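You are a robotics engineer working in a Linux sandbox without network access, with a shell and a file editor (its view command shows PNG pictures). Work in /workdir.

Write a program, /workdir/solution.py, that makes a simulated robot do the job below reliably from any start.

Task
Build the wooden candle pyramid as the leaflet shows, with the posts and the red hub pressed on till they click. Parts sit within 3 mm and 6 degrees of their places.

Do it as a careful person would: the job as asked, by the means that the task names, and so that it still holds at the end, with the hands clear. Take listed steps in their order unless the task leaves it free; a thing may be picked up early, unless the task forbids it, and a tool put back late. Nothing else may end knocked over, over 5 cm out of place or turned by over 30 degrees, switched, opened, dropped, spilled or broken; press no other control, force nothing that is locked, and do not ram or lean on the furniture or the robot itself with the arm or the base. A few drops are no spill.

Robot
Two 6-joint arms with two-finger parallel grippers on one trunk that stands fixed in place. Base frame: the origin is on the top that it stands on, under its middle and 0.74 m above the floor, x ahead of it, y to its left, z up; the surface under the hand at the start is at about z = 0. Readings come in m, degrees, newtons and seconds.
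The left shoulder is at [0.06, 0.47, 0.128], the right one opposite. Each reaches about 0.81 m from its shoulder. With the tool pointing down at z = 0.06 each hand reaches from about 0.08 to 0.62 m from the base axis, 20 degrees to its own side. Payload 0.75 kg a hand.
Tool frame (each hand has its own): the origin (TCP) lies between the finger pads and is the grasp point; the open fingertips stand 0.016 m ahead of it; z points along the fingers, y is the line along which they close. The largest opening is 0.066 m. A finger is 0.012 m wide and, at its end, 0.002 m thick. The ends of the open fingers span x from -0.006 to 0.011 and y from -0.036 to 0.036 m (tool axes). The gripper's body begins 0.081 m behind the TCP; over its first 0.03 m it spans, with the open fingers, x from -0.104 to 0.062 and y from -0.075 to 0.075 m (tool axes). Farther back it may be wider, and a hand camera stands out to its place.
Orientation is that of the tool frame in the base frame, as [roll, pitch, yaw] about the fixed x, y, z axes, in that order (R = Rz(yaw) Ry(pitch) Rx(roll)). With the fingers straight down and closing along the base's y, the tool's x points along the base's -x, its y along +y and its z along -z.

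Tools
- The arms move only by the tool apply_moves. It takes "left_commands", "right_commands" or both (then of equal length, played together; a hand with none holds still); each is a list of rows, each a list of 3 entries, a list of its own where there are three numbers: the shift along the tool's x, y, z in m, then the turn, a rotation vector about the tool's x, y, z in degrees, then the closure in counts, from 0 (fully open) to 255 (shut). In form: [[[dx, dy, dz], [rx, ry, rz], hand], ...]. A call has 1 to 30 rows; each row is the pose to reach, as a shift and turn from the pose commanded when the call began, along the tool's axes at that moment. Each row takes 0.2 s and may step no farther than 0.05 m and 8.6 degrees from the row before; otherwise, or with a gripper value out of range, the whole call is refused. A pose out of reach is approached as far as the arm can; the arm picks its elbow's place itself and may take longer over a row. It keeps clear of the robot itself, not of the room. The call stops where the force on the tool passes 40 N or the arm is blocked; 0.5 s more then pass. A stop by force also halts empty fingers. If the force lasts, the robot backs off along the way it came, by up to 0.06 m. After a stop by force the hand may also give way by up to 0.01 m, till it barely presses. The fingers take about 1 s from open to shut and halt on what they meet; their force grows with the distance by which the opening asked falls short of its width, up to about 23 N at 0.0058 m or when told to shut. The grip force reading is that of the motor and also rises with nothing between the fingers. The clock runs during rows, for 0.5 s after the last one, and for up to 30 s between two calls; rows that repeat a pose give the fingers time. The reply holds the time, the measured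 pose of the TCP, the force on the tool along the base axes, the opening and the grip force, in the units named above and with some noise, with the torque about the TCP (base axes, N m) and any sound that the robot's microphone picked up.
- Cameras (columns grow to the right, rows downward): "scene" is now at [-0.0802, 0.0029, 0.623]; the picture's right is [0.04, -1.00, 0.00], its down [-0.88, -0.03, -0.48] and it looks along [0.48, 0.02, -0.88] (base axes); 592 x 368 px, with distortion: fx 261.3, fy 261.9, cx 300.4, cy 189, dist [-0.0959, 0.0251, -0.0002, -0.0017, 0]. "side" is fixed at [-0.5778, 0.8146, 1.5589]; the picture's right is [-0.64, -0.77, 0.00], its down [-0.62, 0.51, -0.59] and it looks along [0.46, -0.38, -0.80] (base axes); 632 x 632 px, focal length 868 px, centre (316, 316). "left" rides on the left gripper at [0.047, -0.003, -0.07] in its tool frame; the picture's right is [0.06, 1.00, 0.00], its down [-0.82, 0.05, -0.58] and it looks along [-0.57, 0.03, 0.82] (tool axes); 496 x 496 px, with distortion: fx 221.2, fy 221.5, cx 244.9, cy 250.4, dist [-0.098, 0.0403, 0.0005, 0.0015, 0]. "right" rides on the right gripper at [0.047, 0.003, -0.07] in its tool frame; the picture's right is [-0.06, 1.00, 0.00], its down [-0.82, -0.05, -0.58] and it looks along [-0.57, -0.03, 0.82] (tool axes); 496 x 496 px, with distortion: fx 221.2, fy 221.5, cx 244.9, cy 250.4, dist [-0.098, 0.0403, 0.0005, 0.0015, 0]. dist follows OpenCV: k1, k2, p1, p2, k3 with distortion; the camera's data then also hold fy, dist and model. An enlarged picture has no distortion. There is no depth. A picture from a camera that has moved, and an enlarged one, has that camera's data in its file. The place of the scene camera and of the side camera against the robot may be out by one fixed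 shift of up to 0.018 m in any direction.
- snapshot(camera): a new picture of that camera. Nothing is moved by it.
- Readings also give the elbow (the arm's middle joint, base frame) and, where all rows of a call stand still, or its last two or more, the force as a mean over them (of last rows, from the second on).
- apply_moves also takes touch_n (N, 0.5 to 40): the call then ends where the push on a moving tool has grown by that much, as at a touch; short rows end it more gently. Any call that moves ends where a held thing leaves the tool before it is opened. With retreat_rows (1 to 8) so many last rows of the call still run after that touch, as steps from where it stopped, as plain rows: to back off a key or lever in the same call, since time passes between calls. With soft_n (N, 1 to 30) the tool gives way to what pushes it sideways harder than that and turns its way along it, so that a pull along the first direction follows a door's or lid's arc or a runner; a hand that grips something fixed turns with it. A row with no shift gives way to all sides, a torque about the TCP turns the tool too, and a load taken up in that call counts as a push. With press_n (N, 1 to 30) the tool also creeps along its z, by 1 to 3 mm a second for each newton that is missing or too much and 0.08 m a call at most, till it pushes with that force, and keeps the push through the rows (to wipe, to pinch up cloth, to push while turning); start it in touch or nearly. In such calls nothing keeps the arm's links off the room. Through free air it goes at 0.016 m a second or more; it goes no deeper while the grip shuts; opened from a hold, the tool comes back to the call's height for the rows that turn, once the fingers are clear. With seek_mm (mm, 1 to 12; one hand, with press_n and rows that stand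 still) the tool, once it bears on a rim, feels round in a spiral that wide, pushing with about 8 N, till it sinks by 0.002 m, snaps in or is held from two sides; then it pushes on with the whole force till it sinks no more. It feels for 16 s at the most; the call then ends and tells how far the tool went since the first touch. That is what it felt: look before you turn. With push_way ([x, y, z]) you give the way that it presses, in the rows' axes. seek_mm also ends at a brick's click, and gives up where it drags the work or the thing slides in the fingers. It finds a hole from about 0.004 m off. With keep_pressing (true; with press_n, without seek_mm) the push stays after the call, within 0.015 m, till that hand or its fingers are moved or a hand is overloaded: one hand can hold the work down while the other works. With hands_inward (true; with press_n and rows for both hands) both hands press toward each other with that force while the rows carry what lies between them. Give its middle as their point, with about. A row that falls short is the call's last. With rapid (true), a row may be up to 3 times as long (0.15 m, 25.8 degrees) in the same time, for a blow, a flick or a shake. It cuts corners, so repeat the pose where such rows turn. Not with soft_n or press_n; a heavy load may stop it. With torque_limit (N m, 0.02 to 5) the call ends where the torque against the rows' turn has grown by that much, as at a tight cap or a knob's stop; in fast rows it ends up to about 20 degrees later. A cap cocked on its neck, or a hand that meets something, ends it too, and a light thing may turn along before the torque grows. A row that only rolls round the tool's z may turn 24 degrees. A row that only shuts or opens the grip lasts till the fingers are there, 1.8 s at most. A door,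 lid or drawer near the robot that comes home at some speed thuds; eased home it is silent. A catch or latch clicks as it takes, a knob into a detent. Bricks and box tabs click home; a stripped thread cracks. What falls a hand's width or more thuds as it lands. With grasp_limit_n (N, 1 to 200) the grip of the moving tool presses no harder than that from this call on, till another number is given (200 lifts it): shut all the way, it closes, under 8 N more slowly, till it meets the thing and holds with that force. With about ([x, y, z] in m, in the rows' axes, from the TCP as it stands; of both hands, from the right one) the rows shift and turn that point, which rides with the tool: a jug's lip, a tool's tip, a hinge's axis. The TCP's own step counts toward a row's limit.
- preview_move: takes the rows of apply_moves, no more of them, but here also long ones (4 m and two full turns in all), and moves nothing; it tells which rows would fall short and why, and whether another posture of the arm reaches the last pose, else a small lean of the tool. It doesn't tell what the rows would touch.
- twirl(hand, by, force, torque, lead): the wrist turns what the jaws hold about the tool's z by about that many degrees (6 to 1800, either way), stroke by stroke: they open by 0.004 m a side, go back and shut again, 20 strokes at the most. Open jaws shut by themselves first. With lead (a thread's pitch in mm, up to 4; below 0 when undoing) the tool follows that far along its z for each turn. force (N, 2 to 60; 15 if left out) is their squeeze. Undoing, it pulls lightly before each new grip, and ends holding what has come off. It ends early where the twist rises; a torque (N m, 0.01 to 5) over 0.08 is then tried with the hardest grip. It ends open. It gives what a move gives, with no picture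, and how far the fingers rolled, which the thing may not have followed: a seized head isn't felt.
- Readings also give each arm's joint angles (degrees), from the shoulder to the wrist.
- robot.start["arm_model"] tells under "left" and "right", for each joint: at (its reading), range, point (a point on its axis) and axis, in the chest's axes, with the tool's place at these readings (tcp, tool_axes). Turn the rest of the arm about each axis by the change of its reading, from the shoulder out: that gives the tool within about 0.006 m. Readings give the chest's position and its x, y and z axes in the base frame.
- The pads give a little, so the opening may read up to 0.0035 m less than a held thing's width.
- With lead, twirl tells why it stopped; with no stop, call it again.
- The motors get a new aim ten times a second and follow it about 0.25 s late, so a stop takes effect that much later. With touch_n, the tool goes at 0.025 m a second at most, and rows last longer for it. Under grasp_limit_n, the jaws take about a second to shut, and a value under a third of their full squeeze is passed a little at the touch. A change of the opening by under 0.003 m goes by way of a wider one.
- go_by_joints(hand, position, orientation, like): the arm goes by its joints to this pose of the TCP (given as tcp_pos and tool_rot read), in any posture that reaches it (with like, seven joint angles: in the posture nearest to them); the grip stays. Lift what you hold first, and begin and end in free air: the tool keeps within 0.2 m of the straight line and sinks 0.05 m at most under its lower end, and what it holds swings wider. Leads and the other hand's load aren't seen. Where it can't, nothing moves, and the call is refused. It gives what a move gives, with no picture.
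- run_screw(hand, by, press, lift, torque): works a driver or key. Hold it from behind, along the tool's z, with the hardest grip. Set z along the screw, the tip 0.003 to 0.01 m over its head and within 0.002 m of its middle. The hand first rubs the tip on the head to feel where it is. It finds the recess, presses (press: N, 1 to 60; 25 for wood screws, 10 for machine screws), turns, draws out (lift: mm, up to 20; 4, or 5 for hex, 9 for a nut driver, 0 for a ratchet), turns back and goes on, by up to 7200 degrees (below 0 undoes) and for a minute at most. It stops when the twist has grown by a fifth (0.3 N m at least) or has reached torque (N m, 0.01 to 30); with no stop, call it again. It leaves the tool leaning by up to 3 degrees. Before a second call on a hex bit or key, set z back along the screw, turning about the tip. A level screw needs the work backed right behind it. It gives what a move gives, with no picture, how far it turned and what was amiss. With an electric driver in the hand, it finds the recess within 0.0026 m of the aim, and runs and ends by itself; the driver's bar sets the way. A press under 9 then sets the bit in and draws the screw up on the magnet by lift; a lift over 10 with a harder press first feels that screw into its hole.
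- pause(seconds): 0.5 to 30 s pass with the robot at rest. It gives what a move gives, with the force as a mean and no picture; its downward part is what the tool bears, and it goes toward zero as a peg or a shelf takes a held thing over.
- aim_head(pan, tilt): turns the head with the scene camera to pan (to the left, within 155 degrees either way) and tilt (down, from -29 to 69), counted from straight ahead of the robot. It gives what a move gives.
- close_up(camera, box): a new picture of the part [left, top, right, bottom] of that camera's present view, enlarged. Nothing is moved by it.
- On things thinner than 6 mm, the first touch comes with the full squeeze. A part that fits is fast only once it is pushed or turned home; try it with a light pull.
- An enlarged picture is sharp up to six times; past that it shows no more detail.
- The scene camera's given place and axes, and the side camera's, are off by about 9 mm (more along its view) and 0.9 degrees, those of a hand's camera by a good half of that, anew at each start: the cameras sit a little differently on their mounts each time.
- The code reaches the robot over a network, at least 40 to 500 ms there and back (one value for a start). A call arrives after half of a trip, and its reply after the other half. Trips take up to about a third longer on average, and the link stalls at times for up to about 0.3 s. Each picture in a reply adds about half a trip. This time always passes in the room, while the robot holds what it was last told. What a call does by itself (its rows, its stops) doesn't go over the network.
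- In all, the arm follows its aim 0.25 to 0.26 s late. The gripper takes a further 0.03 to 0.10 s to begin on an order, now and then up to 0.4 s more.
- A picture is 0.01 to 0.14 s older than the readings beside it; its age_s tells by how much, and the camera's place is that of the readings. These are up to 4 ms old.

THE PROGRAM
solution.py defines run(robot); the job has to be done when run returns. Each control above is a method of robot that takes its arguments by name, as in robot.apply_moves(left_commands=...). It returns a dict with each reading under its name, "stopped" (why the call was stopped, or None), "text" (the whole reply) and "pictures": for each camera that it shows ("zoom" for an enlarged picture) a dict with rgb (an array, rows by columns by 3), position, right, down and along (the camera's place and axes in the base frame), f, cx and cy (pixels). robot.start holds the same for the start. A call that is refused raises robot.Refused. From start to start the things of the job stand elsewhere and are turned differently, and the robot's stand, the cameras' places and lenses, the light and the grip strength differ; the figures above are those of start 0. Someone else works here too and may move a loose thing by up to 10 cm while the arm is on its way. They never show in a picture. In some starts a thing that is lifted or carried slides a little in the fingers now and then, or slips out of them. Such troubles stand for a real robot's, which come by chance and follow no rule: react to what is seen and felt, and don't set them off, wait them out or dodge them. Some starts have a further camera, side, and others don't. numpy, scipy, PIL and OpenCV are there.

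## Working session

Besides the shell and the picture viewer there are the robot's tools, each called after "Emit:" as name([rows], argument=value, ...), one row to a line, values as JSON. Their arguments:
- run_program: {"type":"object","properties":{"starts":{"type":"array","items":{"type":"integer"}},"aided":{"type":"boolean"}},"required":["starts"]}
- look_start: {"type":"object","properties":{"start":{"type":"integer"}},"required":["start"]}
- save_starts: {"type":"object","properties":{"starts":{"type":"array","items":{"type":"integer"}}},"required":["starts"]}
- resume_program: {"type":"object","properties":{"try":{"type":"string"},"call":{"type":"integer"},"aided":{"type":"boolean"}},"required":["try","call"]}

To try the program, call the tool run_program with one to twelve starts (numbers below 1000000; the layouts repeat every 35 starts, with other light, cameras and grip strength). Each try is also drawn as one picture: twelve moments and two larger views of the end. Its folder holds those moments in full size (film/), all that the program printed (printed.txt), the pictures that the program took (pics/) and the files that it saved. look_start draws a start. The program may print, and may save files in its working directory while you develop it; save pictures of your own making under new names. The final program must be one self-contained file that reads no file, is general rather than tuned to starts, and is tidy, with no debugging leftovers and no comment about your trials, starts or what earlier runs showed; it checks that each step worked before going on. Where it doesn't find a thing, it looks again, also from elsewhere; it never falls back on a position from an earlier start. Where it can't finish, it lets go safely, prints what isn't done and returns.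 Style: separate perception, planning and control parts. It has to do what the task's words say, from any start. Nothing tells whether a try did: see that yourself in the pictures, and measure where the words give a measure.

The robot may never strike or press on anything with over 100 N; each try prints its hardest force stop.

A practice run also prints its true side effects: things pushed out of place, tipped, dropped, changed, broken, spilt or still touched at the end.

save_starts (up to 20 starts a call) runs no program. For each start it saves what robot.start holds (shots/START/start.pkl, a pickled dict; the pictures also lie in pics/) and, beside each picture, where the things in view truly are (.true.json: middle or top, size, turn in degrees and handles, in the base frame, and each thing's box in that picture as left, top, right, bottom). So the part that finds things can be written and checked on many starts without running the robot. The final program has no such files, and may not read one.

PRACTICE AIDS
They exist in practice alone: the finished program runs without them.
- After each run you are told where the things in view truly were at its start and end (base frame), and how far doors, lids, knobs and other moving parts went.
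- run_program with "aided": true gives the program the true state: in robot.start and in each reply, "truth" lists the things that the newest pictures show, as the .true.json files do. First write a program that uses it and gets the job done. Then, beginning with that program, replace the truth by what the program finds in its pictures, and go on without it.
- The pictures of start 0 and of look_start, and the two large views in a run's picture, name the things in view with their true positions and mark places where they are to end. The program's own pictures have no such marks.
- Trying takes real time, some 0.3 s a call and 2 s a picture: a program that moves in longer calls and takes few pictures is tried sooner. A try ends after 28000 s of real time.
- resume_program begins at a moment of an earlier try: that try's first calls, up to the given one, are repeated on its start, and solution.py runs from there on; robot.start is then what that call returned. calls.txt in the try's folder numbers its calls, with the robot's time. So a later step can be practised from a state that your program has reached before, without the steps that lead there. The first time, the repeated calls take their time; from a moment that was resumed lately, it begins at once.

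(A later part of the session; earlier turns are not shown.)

Emit:
run_program(starts=[7000,7001,7002,7003,7004,7007,7011,7012,7013,7014,7015,7016])

```text
start 7000: the program ran to its end; ended at 1333 s after 788 calls; force stops 0; side effects: none; picture: runs/042_start7000/film.png
truly, at the start (base frame, m): pyramid base middle [0.394, -0.011, 0.016], turned -68.0 degrees; turntable middle [0.498, -0.279, 0.076], turned -177.0 degrees; wooden snowman middle [0.282, -0.396, 0.025], turned 106.0 degrees; wooden snowman middle [0.134, 0.05, 0.025], turned 170.0 degrees; wooden snowman middle [0.241, -0.255, 0.025], turned -145.0 degrees; small red candle middle [0.472, -0.178, 0.028], turned -52.0 degrees; small red candle middle [0.179, 0.044, 0.028], turned -81.0 degrees; red crossbar middle [0.255, 0.41, 0.006], turned -165.0 degrees; wooden vane middle [0.266, 0.544, 0.006], turned -34.0 degrees; wooden vane middle [0.145, 0.254, 0.006], turned 170.0 degrees; wooden vane middle [0.369, 0.343, 0.02], turned -180.0 degrees; wooden vane middle [0.266, 0.196, 0.006], turned 114.0 degrees; wooden vane middle [0.503, 0.31, 0.006], turned -126.0 degrees; wooden vane middle [0.494, 0.209, 0.006], turned 152.0 degrees; turned post middle [0.231, -0.109, 0.061], turned -92.0 degrees; turned post middle [0.508, -0.381, 0.061], turned -85.0 degrees
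truly, at the end (base frame, m): pyramid base middle [0.395, -0.011, 0.016], turned -68.0 degrees; turntable middle [0.395, -0.011, 0.095], turned -69.0 degrees; wooden snowman middle [0.4, 0.022, 0.052], turned 173.0 degrees; wooden snowman middle [0.421, -0.033, 0.052], turned 136.0 degrees; wooden snowman middle [0.362, -0.024, 0.052], turned -54.0 degrees; small red candle middle [0.318, -0.042, 0.046], turned 14.0 degrees; small red candle middle [0.471, 0.019, 0.046], turned -90.0 degrees; red crossbar middle [0.395, -0.011, 0.127], turned 112.0 degrees; wooden vane middle [0.344, 0.031, 0.174], turned 140.0 degrees; wooden vane middle [0.332, -0.035, 0.175], turned -160.0 degrees; wooden vane middle [0.457, 0.012, 0.174], turned 20.0 degrees; wooden vane middle [0.446, -0.054, 0.175], turned -40.0 degrees; wooden vane middle [0.405, 0.054, 0.174], turned 80.0 degrees; wooden vane middle [0.384, -0.077, 0.175], turned -100.0 degrees; turned post middle [0.367, 0.058, 0.077], turned -71.0 degrees; turned post middle [0.422, -0.08, 0.077], turned -46.0 degrees
Setback: the candle has turned in the fingers
Setback: the seat is out of reach as the vane is held
Setback: the seat is out of reach as the vane is held
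The pyramid is built.

start 7001: the program ran to its end; ended at 1159 s after 690 calls; force stops 0; side effects: none; picture: runs/042_start7001/film.png
truly, at the start (base frame, m): pyramid base middle [0.302, -0.104, 0.016], turned -15.0 degrees; turntable middle [0.446, -0.336, 0.076], turned -176.0 degrees; wooden snowman middle [0.13, -0.363, 0.025], turned 54.0 degrees; wooden snowman middle [0.293, -0.427, 0.025], turned 72.0 degrees; wooden snowman middle [0.315, -0.283, 0.025], turned 166.0 degrees; small red candle middle [0.129, -0.296, 0.028], turned 171.0 degrees; small red candle middle [0.551, -0.244, 0.028], turned 142.0 degrees; red crossbar middle [0.19, 0.067, 0.006], turned -171.0 degrees; wooden vane middle [0.347, 0.234, 0.006], turned -62.0 degrees; wooden vane middle [0.191, 0.347, 0.006], turned -67.0 degrees; wooden vane middle [0.311, 0.395, 0.006], turned 4.0 degrees; wooden vane middle [0.134, 0.194, 0.006], turned -45.0 degrees; wooden vane middle [0.487, 0.298, 0.006], turned 60.0 degrees; wooden vane middle [0.473, -0.056, 0.006], turned 67.0 degrees; turned post middle [0.34, -0.356, 0.061], turned -116.0 degrees; turned post middle [0.272, -0.378, 0.061], turned -87.0 degrees
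truly, at the end (base frame, m): pyramid base middle [0.302, -0.104, 0.016], turned -15.0 degrees; turntable middle [0.301, -0.105, 0.095], turned 143.0 degrees; wooden snowman middle [0.315, -0.136, 0.052], turned -49.0 degrees; wooden snowman middle [0.321, -0.077, 0.052], turned -156.0 degrees; wooden snowman middle [0.267, -0.101, 0.052], turned -110.0 degrees; small red candle middle [0.323, -0.025, 0.046], turned 23.0 degrees; red crossbar middle [0.301, -0.105, 0.127], turned 165.0 degrees; wooden vane middle [0.313, -0.039, 0.174], turned 80.0 degrees; wooden vane middle [0.364, -0.082, 0.175], turned 20.0 degrees; wooden vane middle [0.239, -0.127, 0.175], turned -160.0 degrees; wooden vane middle [0.25, -0.062, 0.174], turned 140.0 degrees; wooden vane middle [0.29, -0.17, 0.174], turned -100.0 degrees; wooden vane middle [0.353, -0.147, 0.174], turned -40.0 degrees; turned post middle [0.23, -0.085, 0.077], turned -103.0 degrees; turned post middle [0.373, -0.124, 0.077], turned -105.0 degrees; red hub middle [0.301, -0.105, 0.181], turned 80.0 degrees
Setback: the hub is not in the hand as it should be
Setback: stopped in row 1 (right hand): the held thing left the tool; the commanded pose is now the measured one
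Setback: the fingers did not get round the vane
Setback: the vane or its seat has shifted
The pyramid is built.

start 7002: the program ran to its end; ended at 1138 s after 689 calls; force stops 0; side effects: none; picture: runs/042_start7002/film.png
truly, at the start (base frame, m): pyramid base middle [0.341, -0.004, 0.016], turned -91.0 degrees; turntable middle [0.487, -0.293, 0.076], turned -91.0 degrees; wooden snowman middle [0.165, -0.036, 0.025], turned 133.0 degrees; wooden snowman middle [0.406, -0.15, 0.025], turned -46.0 degrees; wooden snowman middle [0.232, -0.337, 0.025], turned 131.0 degrees; small red candle middle [0.271, -0.145, 0.028], turned -17.0 degrees; small red candle middle [0.288, -0.253, 0.028], turned -54.0 degrees; red crossbar middle [0.147, 0.309, 0.006], turned 122.0 degrees; wooden vane middle [0.311, 0.346, 0.006], turned -91.0 degrees; wooden vane middle [0.493, 0.364, 0.006], turned -94.0 degrees; wooden vane middle [0.532, 0.04, 0.006], turned -103.0 degrees; wooden vane middle [0.502, 0.234, 0.006], turned -21.0 degrees; wooden vane middle [0.293, 0.179, 0.006], turned -171.0 degrees; wooden vane middle [0.137, 0.104, 0.006], turned -137.0 degrees; turned post middle [0.319, -0.205, 0.061], turned -114.0 degrees; turned post middle [0.333, -0.363, 0.061], turned -67.0 degrees
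truly, at the end (base frame, m): pyramid base middle [0.341, -0.004, 0.016], turned -91.0 degrees; turntable middle [0.341, -0.004, 0.095], turned -158.0 degrees; wooden snowman middle [0.329, 0.027, 0.052], turned 157.0 degrees; wooden snowman middle [0.32, -0.031, 0.052], turned -134.0 degrees; wooden snowman middle [0.375, -0.009, 0.052], turned 36.0 degrees; small red candle middle [0.259, -0.003, 0.046], turned -11.0 degrees; small red candle middle [0.423, -0.005, 0.046], turned -95.0 degrees; red crossbar middle [0.342, -0.004, 0.127], turned 89.0 degrees; wooden vane middle [0.394, 0.036, 0.174], turned 37.0 degrees; wooden vane middle [0.288, -0.044, 0.175], turned -143.0 degrees; wooden vane middle [0.334, 0.062, 0.174], turned 97.0 degrees; wooden vane middle [0.402, -0.03, 0.175], turned -23.0 degrees; wooden vane middle [0.349, -0.07, 0.175], turned -83.0 degrees; wooden vane middle [0.28, 0.022, 0.174], turned 157.0 degrees; turned post middle [0.34, -0.078, 0.077], turned -99.0 degrees; turned post middle [0.342, 0.07, 0.077], turned -144.0 degrees
Setback: the crossbar is not where it was
Setback: the crossbar is not in the hand as it should be
Setback: the crossbar is not in the hand as it should be
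The pyramid is built.

start 7003: the program ran to its end; ended at 1084 s after 636 calls; force stops 0; side effects: none; picture: runs/042_start7003/film.png
truly, at the start (base frame, m): pyramid base middle [0.331, -0.063, 0.016], turned -88.0 degrees; turntable middle [0.431, -0.263, 0.076], turned -6.0 degrees; wooden snowman middle [0.438, -0.43, 0.025], turned -104.0 degrees; wooden snowman middle [0.516, -0.27, 0.025], turned 99.0 degrees; wooden snowman middle [0.278, -0.387, 0.025], turned 106.0 degrees; small red candle middle [0.403, -0.35, 0.028], turned 125.0 degrees; small red candle middle [0.297, -0.289, 0.028], turned 122.0 degrees; red crossbar middle [0.275, 0.159, 0.006], turned -90.0 degrees; wooden vane middle [0.502, 0.411, 0.006], turned 67.0 degrees; wooden vane middle [0.388, 0.448, 0.006], turned 62.0 degrees; wooden vane middle [0.285, 0.347, 0.006], turned 106.0 degrees; wooden vane middle [0.369, 0.193, 0.02], turned -180.0 degrees; wooden vane middle [0.493, 0.164, 0.006], turned -58.0 degrees; wooden vane middle [0.161, 0.151, 0.006], turned 125.0 degrees; turned post middle [0.245, -0.315, 0.061], turned -87.0 degrees; turned post middle [0.505, -0.463, 0.061], turned -88.0 degrees
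truly, at the end (base frame, m): pyramid base middle [0.331, -0.063, 0.016], turned -88.0 degrees; turntable middle [0.331, -0.063, 0.095], turned 144.0 degrees; wooden snowman middle [0.297, -0.059, 0.052], turned -95.0 degrees; wooden snowman middle [0.351, -0.036, 0.052], turned -38.0 degrees; wooden snowman middle [0.344, -0.094, 0.052], turned 145.0 degrees; small red candle middle [0.413, -0.061, 0.046], turned 156.0 degrees; small red candle middle [0.249, -0.066, 0.046], turned 150.0 degrees; red crossbar middle [0.331, -0.063, 0.127], turned -88.0 degrees; wooden vane middle [0.338, 0.003, 0.174], turned 84.0 degrees; wooden vane middle [0.277, -0.025, 0.175], turned 144.0 degrees; wooden vane middle [0.27, -0.091, 0.175], turned -156.0 degrees; wooden vane middle [0.324, -0.129, 0.174], turned -96.0 degrees; wooden vane middle [0.391, -0.035, 0.174], turned 24.0 degrees; wooden vane middle [0.385, -0.102, 0.174], turned -36.0 degrees; turned post middle [0.329, 0.011, 0.077], turned -69.0 degrees; turned post middle [0.333, -0.137, 0.077], turned -41.0 degrees
The pyramid is built.

start 7004: the program ran to its end; ended at 922 s after 642 calls; force stops 0; side effects: none; picture: runs/042_start7004/film.png
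truly, at the start (base frame, m): pyramid base middle [0.286, -0.052, 0.016], turned 179.0 degrees; turntable middle [0.12, -0.264, 0.076], turned -161.0 degrees; wooden snowman middle [0.496, -0.194, 0.025], turned 146.0 degrees; wooden snowman middle [0.299, -0.411, 0.025], turned -79.0 degrees; wooden snowman middle [0.426, -0.197, 0.025], turned -54.0 degrees; small red candle middle [0.223, -0.261, 0.028], turned -21.0 degrees; small red candle middle [0.284, -0.34, 0.028], turned -66.0 degrees; red crossbar middle [0.16, 0.285, 0.006], turned 110.0 degrees; wooden vane middle [0.209, 0.482, 0.006], turned -109.0 degrees; wooden vane middle [0.32, 0.343, 0.02], turned -180.0 degrees; wooden vane middle [0.32, 0.293, 0.02], turned -180.0 degrees; wooden vane middle [0.277, 0.175, 0.006], turned -145.0 degrees; wooden vane middle [0.464, 0.13, 0.006], turned -130.0 degrees; wooden vane middle [0.095, 0.076, 0.006], turned 110.0 degrees; turned post middle [0.377, -0.284, 0.061], turned -129.0 degrees; turned post middle [0.377, -0.378, 0.061], turned -97.0 degrees
truly, at the end (base frame, m): pyramid base middle [0.286, -0.052, 0.016], turned 179.0 degrees; turntable middle [0.286, -0.051, 0.095], turned 159.0 degrees; wooden snowman middle [0.298, -0.019, 0.052], turned -88.0 degrees; wooden snowman middle [0.252, -0.057, 0.052], turned -131.0 degrees; wooden snowman middle [0.308, -0.078, 0.052], turned 71.0 degrees; small red candle middle [0.285, -0.134, 0.046], turned -29.0 degrees; small red candle middle [0.287, 0.031, 0.046], turned 15.0 degrees; red crossbar middle [0.286, -0.051, 0.127], turned -1.0 degrees; wooden vane middle [0.226, -0.079, 0.174], turned -155.0 degrees; wooden vane middle [0.34, -0.09, 0.174], turned -35.0 degrees; wooden vane middle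 [0.28, -0.117, 0.174], turned -95.0 degrees; wooden vane middle [0.346, -0.024, 0.175], turned 25.0 degrees; wooden vane middle [0.293, 0.015, 0.175], turned 85.0 degrees; wooden vane middle [0.232, -0.013, 0.174], turned 145.0 degrees; turned post middle [0.212, -0.051, 0.077], turned -117.0 degrees; turned post middle [0.36, -0.053, 0.077], turned -83.0 degrees
Setback: the candle did not go home
The pyramid is built.

start 7007: the program ran to its end; ended at 973 s after 599 calls; force stops 0; side effects: none; picture: runs/042_start7007/film.png
truly, at the start (base frame, m): pyramid base middle [0.322, 0.034, 0.016], turned -90.0 degrees; turntable middle [0.452, -0.157, 0.076], turned 90.0 degrees; wooden snowman middle [0.468, -0.076, 0.025], turned 88.0 degrees; wooden snowman middle [0.138, -0.066, 0.025], turned -160.0 degrees; wooden snowman middle [0.332, -0.153, 0.025], turned 91.0 degrees; small red candle middle [0.236, -0.108, 0.028], turned 24.0 degrees; small red candle middle [0.086, -0.231, 0.028], turned 51.0 degrees; red crossbar middle [0.456, 0.528, 0.006], turned 166.0 degrees; wooden vane middle [0.106, 0.172, 0.006], turned -125.0 degrees; wooden vane middle [0.478, 0.289, 0.006], turned 36.0 degrees; wooden vane middle [0.162, 0.354, 0.006], turned 4.0 degrees; wooden vane middle [0.366, 0.285, 0.02], turned 179.0 degrees; wooden vane middle [0.283, 0.209, 0.006], turned 14.0 degrees; wooden vane middle [0.544, 0.05, 0.006], turned -102.0 degrees; turned post middle [0.351, -0.211, 0.061], turned -66.0 degrees; turned post middle [0.384, -0.354, 0.061], turned -56.0 degrees
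truly, at the end (base frame, m): pyramid base middle [0.322, 0.034, 0.016], turned -90.0 degrees; turntable middle [0.322, 0.034, 0.095], turned -84.0 degrees; wooden snowman middle [0.336, 0.065, 0.052], turned -71.0 degrees; wooden snowman middle [0.341, 0.006, 0.052], turned -1.0 degrees; wooden snowman middle [0.288, 0.031, 0.052], turned -153.0 degrees; small red candle middle [0.24, 0.035, 0.046], turned 38.0 degrees; small red candle middle [0.405, 0.034, 0.046], turned 31.0 degrees; red crossbar middle [0.322, 0.035, 0.127], turned 90.0 degrees; wooden vane middle [0.376, 0.073, 0.174], turned 36.0 degrees; wooden vane middle [0.268, -0.005, 0.175], turned -144.0 degrees; wooden vane middle [0.316, 0.101, 0.174], turned 96.0 degrees; wooden vane middle [0.329, -0.032, 0.174], turned -84.0 degrees; wooden vane middle [0.382, 0.007, 0.174], turned -24.0 degrees; wooden vane middle [0.261, 0.061, 0.175], turned 156.0 degrees; turned post middle [0.322, -0.04, 0.077], turned -51.0 degrees; turned post middle [0.323, 0.108, 0.077], turned -161.0 degrees
The pyramid is built.

start 7011: the program ran to its end; ended at 1009 s after 640 calls; force stops 0; side effects: none; picture: runs/042_start7011/film.png
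truly, at the start (base frame, m): pyramid base middle [0.332, 0.03, 0.016], turned -89.0 degrees; turntable middle [0.393, -0.248, 0.076], turned 0.0 degrees; wooden snowman middle [0.371, -0.143, 0.025], turned -170.0 degrees; wooden snowman middle [0.191, -0.208, 0.025], turned 62.0 degrees; wooden snowman middle [0.212, -0.139, 0.025], turned -88.0 degrees; small red candle middle [0.109, -0.263, 0.028], turned -122.0 degrees; small red candle middle [0.284, -0.342, 0.028], turned 91.0 degrees; red crossbar middle [0.107, 0.089, 0.006], turned -113.0 degrees; wooden vane middle [0.508, 0.269, 0.006], turned -73.0 degrees; wooden vane middle [0.37, 0.393, 0.02], turned -180.0 degrees; wooden vane middle [0.34, 0.227, 0.006], turned -114.0 degrees; wooden vane middle [0.201, 0.48, 0.006], turned 43.0 degrees; wooden vane middle [0.219, 0.296, 0.006], turned 61.0 degrees; wooden vane middle [0.527, 0.123, 0.006], turned -112.0 degrees; turned post middle [0.315, -0.224, 0.061], turned -85.0 degrees; turned post middle [0.28, -0.285, 0.061], turned -95.0 degrees
truly, at the end (base frame, m): pyramid base middle [0.333, 0.03, 0.016], turned -89.0 degrees; turntable middle [0.333, 0.031, 0.095], turned 143.0 degrees; wooden snowman middle [0.353, 0.058, 0.052], turned 109.0 degrees; wooden snowman middle [0.299, 0.034, 0.052], turned 175.0 degrees; wooden snowman middle [0.347, -0.001, 0.052], turned 130.0 degrees; small red candle middle [0.414, 0.031, 0.046], turned 151.0 degrees; small red candle middle [0.251, 0.03, 0.046], turned 58.0 degrees; red crossbar middle [0.333, 0.03, 0.127], turned -89.0 degrees; wooden vane middle [0.292, 0.083, 0.175], turned 128.0 degrees; wooden vane middle [0.308, -0.031, 0.174], turned -112.0 degrees; wooden vane middle [0.373,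 -0.022, 0.175], turned -52.0 degrees; wooden vane middle [0.267, 0.021, 0.174], turned -172.0 degrees; wooden vane middle [0.398, 0.04, 0.175], turned 8.0 degrees; wooden vane middle [0.358, 0.092, 0.175], turned 68.0 degrees; turned post middle [0.333, -0.044, 0.077], turned -54.0 degrees; turned post middle [0.332, 0.104, 0.077], turned -109.0 degrees
The pyramid is built.

start 7012: the program ran to its end; ended at 1336 s after 765 calls; force stops 0; side effects: none; picture: runs/042_start7012/film.png
truly, at the start (base frame, m): pyramid base middle [0.214, -0.001, 0.016], turned 80.0 degrees; turntable middle [0.408, -0.141, 0.076], turned 92.0 degrees; wooden snowman middle [0.465, 0.01, 0.025], turned 59.0 degrees; wooden snowman middle [0.139, -0.357, 0.025], turned -72.0 degrees; wooden snowman middle [0.211, -0.463, 0.025], turned 40.0 degrees; small red candle middle [0.161, -0.15, 0.028], turned 21.0 degrees; small red candle middle [0.405, 0.086, 0.028], turned 115.0 degrees; red crossbar middle [0.182, 0.27, 0.006], turned 123.0 degrees; wooden vane middle [0.225, 0.484, 0.006], turned 20.0 degrees; wooden vane middle [0.489, 0.145, 0.006], turned 122.0 degrees; wooden vane middle [0.356, 0.339, 0.02], turned 176.0 degrees; wooden vane middle [0.494, 0.405, 0.006], turned 54.0 degrees; wooden vane middle [0.349, 0.239, 0.02], turned 176.0 degrees; wooden vane middle [0.346, 0.189, 0.02], turned 176.0 degrees; turned post middle [0.264, -0.175, 0.061], turned -100.0 degrees; turned post middle [0.339, -0.323, 0.061], turned -93.0 degrees
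truly, at the end (base frame, m): pyramid base middle [0.215, -0.001, 0.016], turned 80.0 degrees; turntable middle [0.215, 0.0, 0.095], turned 25.0 degrees; wooden snowman middle [0.229, -0.032, 0.052], turned 99.0 degrees; wooden snowman middle [0.18, 0.002, 0.052], turned -107.0 degrees; wooden snowman middle [0.234, 0.027, 0.052], turned -30.0 degrees; small red candle middle [0.134, 0.015, 0.046], turned -12.0 degrees; small red candle middle [0.295, -0.016, 0.046], turned 38.0 degrees; red crossbar middle [0.215, -0.001, 0.127], turned 80.0 degrees; wooden vane middle [0.152, 0.021, 0.175], turned 161.0 degrees; wooden vane middle [0.265, 0.043, 0.174], turned 41.0 degrees; wooden vane middle [0.277, -0.022, 0.174], turned -19.0 degrees; wooden vane middle [0.202, 0.065, 0.174], turned 101.0 degrees; wooden vane middle [0.227, -0.066, 0.175], turned -79.0 degrees; wooden vane middle [0.165, -0.044, 0.175], turned -139.0 degrees; turned post middle [0.228, 0.072, 0.077], turned -107.0 degrees; turned post middle [0.201, -0.073, 0.077], turned -56.0 degrees
Setback: the candle has turned in the fingers
The pyramid is built.

start 7013: the program ran to its end; ended at 1210 s after 612 calls; force stops 0; side effects: none; picture: runs/042_start7013/film.png
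truly, at the start (base frame, m): pyramid base middle [0.383, -0.08, 0.016], turned -100.0 degrees; turntable middle [0.434, -0.299, 0.076], turned 50.0 degrees; wooden snowman middle [0.365, -0.436, 0.025], turned -39.0 degrees; wooden snowman middle [0.525, -0.545, 0.025], turned -28.0 degrees; wooden snowman middle [0.55, -0.203, 0.025], turned 43.0 degrees; small red candle middle [0.279, -0.409, 0.028], turned 130.0 degrees; small red candle middle [0.114, -0.1, 0.028], turned -150.0 degrees; red crossbar middle [0.134, 0.3, 0.006], turned -138.0 degrees; wooden vane middle [0.306, 0.424, 0.006], turned -35.0 degrees; wooden vane middle [0.369, 0.293, 0.02], turned -180.0 degrees; wooden vane middle [0.495, 0.258, 0.006], turned -43.0 degrees; wooden vane middle [0.369, 0.193, 0.02], turned -180.0 degrees; wooden vane middle [0.152, 0.024, 0.006], turned -159.0 degrees; wooden vane middle [0.37, 0.093, 0.02], turned -180.0 degrees; turned post middle [0.251, -0.338, 0.061], turned -120.0 degrees; turned post middle [0.432, -0.52, 0.061], turned -109.0 degrees
truly, at the end (base frame, m): pyramid base middle [0.383, -0.079, 0.016], turned -100.0 degrees; turntable middle [0.383, -0.08, 0.095], turned -119.0 degrees; wooden snowman middle [0.384, -0.113, 0.052], turned -123.0 degrees; wooden snowman middle [0.353, -0.063, 0.052], turned 31.0 degrees; wooden snowman middle [0.412, -0.061, 0.052], turned -136.0 degrees; small red candle middle [0.464, -0.094, 0.046], turned 152.0 degrees; small red candle middle [0.302, -0.065, 0.046], turned -129.0 degrees; red crossbar middle [0.383, -0.079, 0.127], turned 80.0 degrees; wooden vane middle [0.43, -0.126, 0.174], turned -45.0 degrees; wooden vane middle [0.319, -0.097, 0.175], turned -165.0 degrees; wooden vane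 middle [0.4, -0.015, 0.175], turned 75.0 degrees; wooden vane middle [0.366, -0.144, 0.174], turned -105.0 degrees; wooden vane middle [0.336, -0.032, 0.175], turned 135.0 degrees; wooden vane middle [0.447, -0.062, 0.174], turned 15.0 degrees; turned post middle [0.397, -0.007, 0.077], turned -102.0 degrees; turned post middle [0.37, -0.152, 0.077], turned -45.0 degrees
The pyramid is built.

start 7014: the program ran to its end; ended at 1085 s after 621 calls; force stops 0; side effects: none; picture: runs/042_start7014/film.png
truly, at the start (base frame, m): pyramid base middle [0.391, 0.032, 0.016], turned -90.0 degrees; turntable middle [0.566, -0.189, 0.076], turned -72.0 degrees; wooden snowman middle [0.391, -0.318, 0.025], turned 103.0 degrees; wooden snowman middle [0.162, -0.331, 0.025], turned -10.0 degrees; wooden snowman middle [0.445, -0.408, 0.025], turned -2.0 degrees; small red candle middle [0.205, -0.057, 0.028], turned -98.0 degrees; small red candle middle [0.244, -0.028, 0.028], turned 52.0 degrees; red crossbar middle [0.219, 0.206, 0.006], turned -1.0 degrees; wooden vane middle [0.316, 0.367, 0.006], turned 173.0 degrees; wooden vane middle [0.334, 0.506, 0.006], turned -142.0 degrees; wooden vane middle [0.465, 0.349, 0.006], turned 99.0 degrees; wooden vane middle [0.133, 0.344, 0.006], turned 16.0 degrees; wooden vane middle [0.134, 0.109, 0.006], turned -13.0 degrees; wooden vane middle [0.473, 0.212, 0.006], turned -98.0 degrees; turned post middle [0.329, -0.226, 0.061], turned -82.0 degrees; turned post middle [0.318, -0.316, 0.061], turned -101.0 degrees
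truly, at the end (base frame, m): pyramid base middle [0.391, 0.032, 0.016], turned -90.0 degrees; turntable middle [0.39, 0.032, 0.095], turned 164.0 degrees; wooden snowman middle [0.357, 0.024, 0.052], turned -35.0 degrees; wooden snowman middle [0.414, 0.007, 0.052], turned -102.0 degrees; wooden snowman middle [0.4, 0.065, 0.052], turned -47.0 degrees; small red candle middle [0.472, 0.032, 0.046], turned -128.0 degrees; small red candle middle [0.309, 0.032, 0.046], turned 68.0 degrees; red crossbar middle [0.391, 0.032, 0.127], turned -90.0 degrees; wooden vane middle [0.406, -0.032, 0.174], turned -77.0 degrees; wooden vane middle [0.454, 0.013, 0.174], turned -17.0 degrees; wooden vane middle [0.327, 0.051, 0.175], turned 163.0 degrees; wooden vane middle [0.376, 0.097, 0.174], turned 103.0 degrees; wooden vane middle [0.439, 0.077, 0.174], turned 43.0 degrees; wooden vane middle [0.342, -0.014, 0.175], turned -137.0 degrees; turned post middle [0.39, -0.042, 0.077], turned -68.0 degrees; turned post middle [0.391, 0.106, 0.077], turned -71.0 degrees
The pyramid is built.

start 7015: the program ran to its end; ended at 1259 s after 614 calls; force stops 0; side effects: none; picture: runs/042_start7015/film.png
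truly, at the start (base frame, m): pyramid base middle [0.34, 0.043, 0.016], turned 176.0 degrees; turntable middle [0.179, -0.281, 0.076], turned 55.0 degrees; wooden snowman middle [0.148, -0.109, 0.025], turned 121.0 degrees; wooden snowman middle [0.48, -0.351, 0.025], turned 172.0 degrees; wooden snowman middle [0.342, -0.38, 0.025], turned -118.0 degrees; small red candle middle [0.295, -0.103, 0.028], turned 121.0 degrees; small red candle middle [0.384, -0.484, 0.028], turned -103.0 degrees; red crossbar middle [0.17, 0.296, 0.006], turned 72.0 degrees; wooden vane middle [0.239, 0.557, 0.006], turned -33.0 degrees; wooden vane middle [0.303, 0.36, 0.006], turned 171.0 degrees; wooden vane middle [0.523, 0.07, 0.006], turned -75.0 degrees; wooden vane middle [0.497, 0.238, 0.006], turned 116.0 degrees; wooden vane middle [0.37, 0.243, 0.02], turned 180.0 degrees; wooden vane middle [0.497, 0.347, 0.006], turned -13.0 degrees; turned post middle [0.281, -0.174, 0.061], turned -104.0 degrees; turned post middle [0.401, -0.257, 0.061], turned -110.0 degrees
truly, at the end (base frame, m): pyramid base middle [0.34, 0.044, 0.016], turned 176.0 degrees; turntable middle [0.34, 0.044, 0.095], turned -106.0 degrees; wooden snowman middle [0.365, 0.067, 0.052], turned 57.0 degrees; wooden snowman middle [0.307, 0.054, 0.052], turned -152.0 degrees; wooden snowman middle [0.348, 0.01, 0.052], turned -6.0 degrees; small red candle middle [0.346, 0.125, 0.046], turned 145.0 degrees; small red candle middle [0.335, -0.038, 0.046], turned -44.0 degrees; red crossbar middle [0.34, 0.044, 0.127], turned 176.0 degrees; wooden vane middle [0.398, 0.077, 0.174], turned 30.0 degrees; wooden vane middle [0.397, 0.01, 0.174], turned -30.0 degrees; wooden vane middle [0.34, 0.11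, 0.174], turned 90.0 degrees; wooden vane middle [0.282, 0.011, 0.174], turned -150.0 degrees; wooden vane middle [0.34, -0.023, 0.174], turned -90.0 degrees; wooden vane middle [0.282, 0.077, 0.175], turned 150.0 degrees; turned post middle [0.414, 0.039, 0.077], turned -136.0 degrees; turned post middle [0.266, 0.048, 0.077], turned -68.0 degrees
The pyramid is built.

start 7016: the program ran to its end; ended at 935 s after 598 calls; force stops 0; side effects: none; picture: runs/042_start7016/film.png
truly, at the start (base frame, m): pyramid base middle [0.341, 0.008, 0.016], turned -93.0 degrees; turntable middle [0.429, -0.224, 0.076], turned -69.0 degrees; wooden snowman middle [0.257, -0.187, 0.025], turned -155.0 degrees; wooden snowman middle [0.266, -0.255, 0.025], turned -67.0 degrees; wooden snowman middle [0.195, -0.397, 0.025], turned -34.0 degrees; small red candle middle [0.546, -0.227, 0.028], turned 55.0 degrees; small red candle middle [0.49, -0.331, 0.028], turned -176.0 degrees; red crossbar middle [0.202, 0.37, 0.006], turned 174.0 degrees; wooden vane middle [0.518, 0.52, 0.006], turned -8.0 degrees; wooden vane middle [0.37, 0.393, 0.02], turned 180.0 degrees; wooden vane middle [0.229, 0.272, 0.006], turned -94.0 degrees; wooden vane middle [0.49, 0.349, 0.006], turned 99.0 degrees; wooden vane middle [0.299, 0.21, 0.006], turned 116.0 degrees; wooden vane middle [0.507, 0.223, 0.006], turned -75.0 degrees; turned post middle [0.195, -0.132, 0.061], turned -57.0 degrees; turned post middle [0.307, -0.425, 0.061], turned -77.0 degrees
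truly, at the end (base frame, m): pyramid base middle [0.341, 0.008, 0.016], turned -93.0 degrees; turntable middle [0.341, 0.009, 0.095], turned -100.0 degrees; wooden snowman middle [0.307, 0.015, 0.052], turned 92.0 degrees; wooden snowman middle [0.363, 0.034, 0.052], turned -140.0 degrees; wooden snowman middle [0.353, -0.024, 0.052], turned 129.0 degrees; small red candle middle [0.26, 0.014, 0.046], turned 94.0 degrees; small red candle middle [0.423, 0.003, 0.046], turned -88.0 degrees; red crossbar middle [0.341, 0.008, 0.127], turned 87.0 degrees; wooden vane middle [0.288, -0.031, 0.175], turned -144.0 degrees; wooden vane middle [0.402, -0.018, 0.174], turned -24.0 degrees; wooden vane middle [0.394, 0.048, 0.174], turned 36.0 degrees; wooden vane middle [0.334, 0.075, 0.174], turned 96.0 degrees; wooden vane middle [0.349, -0.057, 0.174], turned -84.0 degrees; wooden vane middle [0.28, 0.035, 0.175], turned 156.0 degrees; turned post middle [0.346, 0.082, 0.077], turned -30.0 degrees; turned post middle [0.337, -0.066, 0.077], turned -36.0 degrees
The pyramid is built.
```

```bash
cd /workdir && ls && ls runs | tail -30 && wc -l src/*.py solution.py && cat build.sh && cp -r src bak/src_ctx10b
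```

```text
bak
build.sh
data
dev
pics
runs
shots
solution.py
src
start0
036_start151
037_start145
037_start149
037_start20
037_start30
037_start61
041_start100
041_start113
041_start114
041_start180
041_start181
041_start185
041_start90
041_start91
041_start92
041_start96
041_start97
041_start98
042_start7000
042_start7001
042_start7002
042_start7003
042_start7004
042_start7007
042_start7011
042_start7012
042_start7013
042_start7014
042_start7015
042_start7016
   122 src/a_geometry.py
   149 src/b_solids.py
   200 src/c_parts.py
   207 src/d_vision.py
    72 src/e_arm.py
   218 src/f_belief.py
   206 src/g_eyes.py
   243 src/h_survey.py
   155 src/j_space.py
   398 src/k_plan.py
   198 src/m_control.py
   271 src/n_skills.py
   176 src/o_job.py
  2748 solution.py
  5363 total
#!/bin/bash
# build.sh [dev] : concatenates src/*.py (and the tracing, for dev) into solution.py
cd /workdir; cat src/*.py > solution.py
[ "$1" = dev ] && cat dev/trace.py >> solution.py
python -m py_compile solution.py && wc -l solution.py; rm -rf __pycache__
```

View /workdir/runs/042_start7001/film.png

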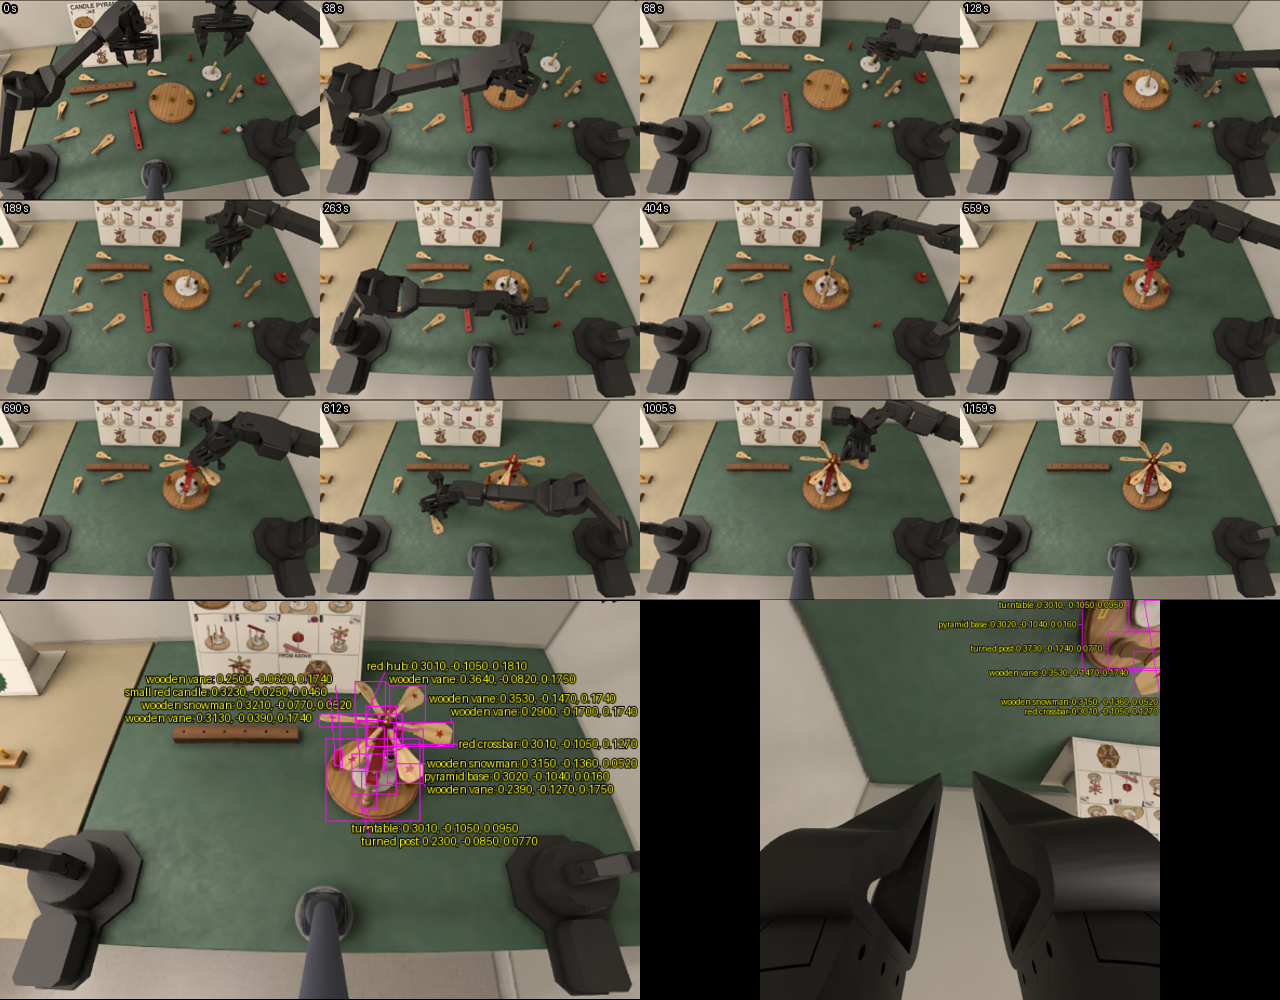

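```bash
cd /workdir && ls runs/042_start7001 runs/042_start7001/film && cat runs/042_start7001/printed.txt | tail -30 && ls runs/042_start7001/pics | tail
```

```text
runs/042_start7001:
calls.txt
film
film.png
fits
log.txt
pics
printed.txt
solution.py

runs/042_start7001/film:
00_0s.png
01_38s.png
02_88s.png
03_128s.png
04_189s.png
05_263s.png
06_404s.png
07_559s.png
08_690s.png
09_812s.png
10_1005s.png
11_1159s.png
Setback: the hub is not in the hand as it should be
Setback: stopped in row 1 (right hand): the held thing left the tool; the commanded pose is now the measured one
Setback: the fingers did not get round the vane
Setback: the vane or its seat has shifted
The pyramid is built.
738_zoom.json
738_zoom.png
739_zoom.json
739_zoom.png
743_zoom.json
743_zoom.png
747_zoom.json
747_zoom.png
749_zoom.json
749_zoom.png
```

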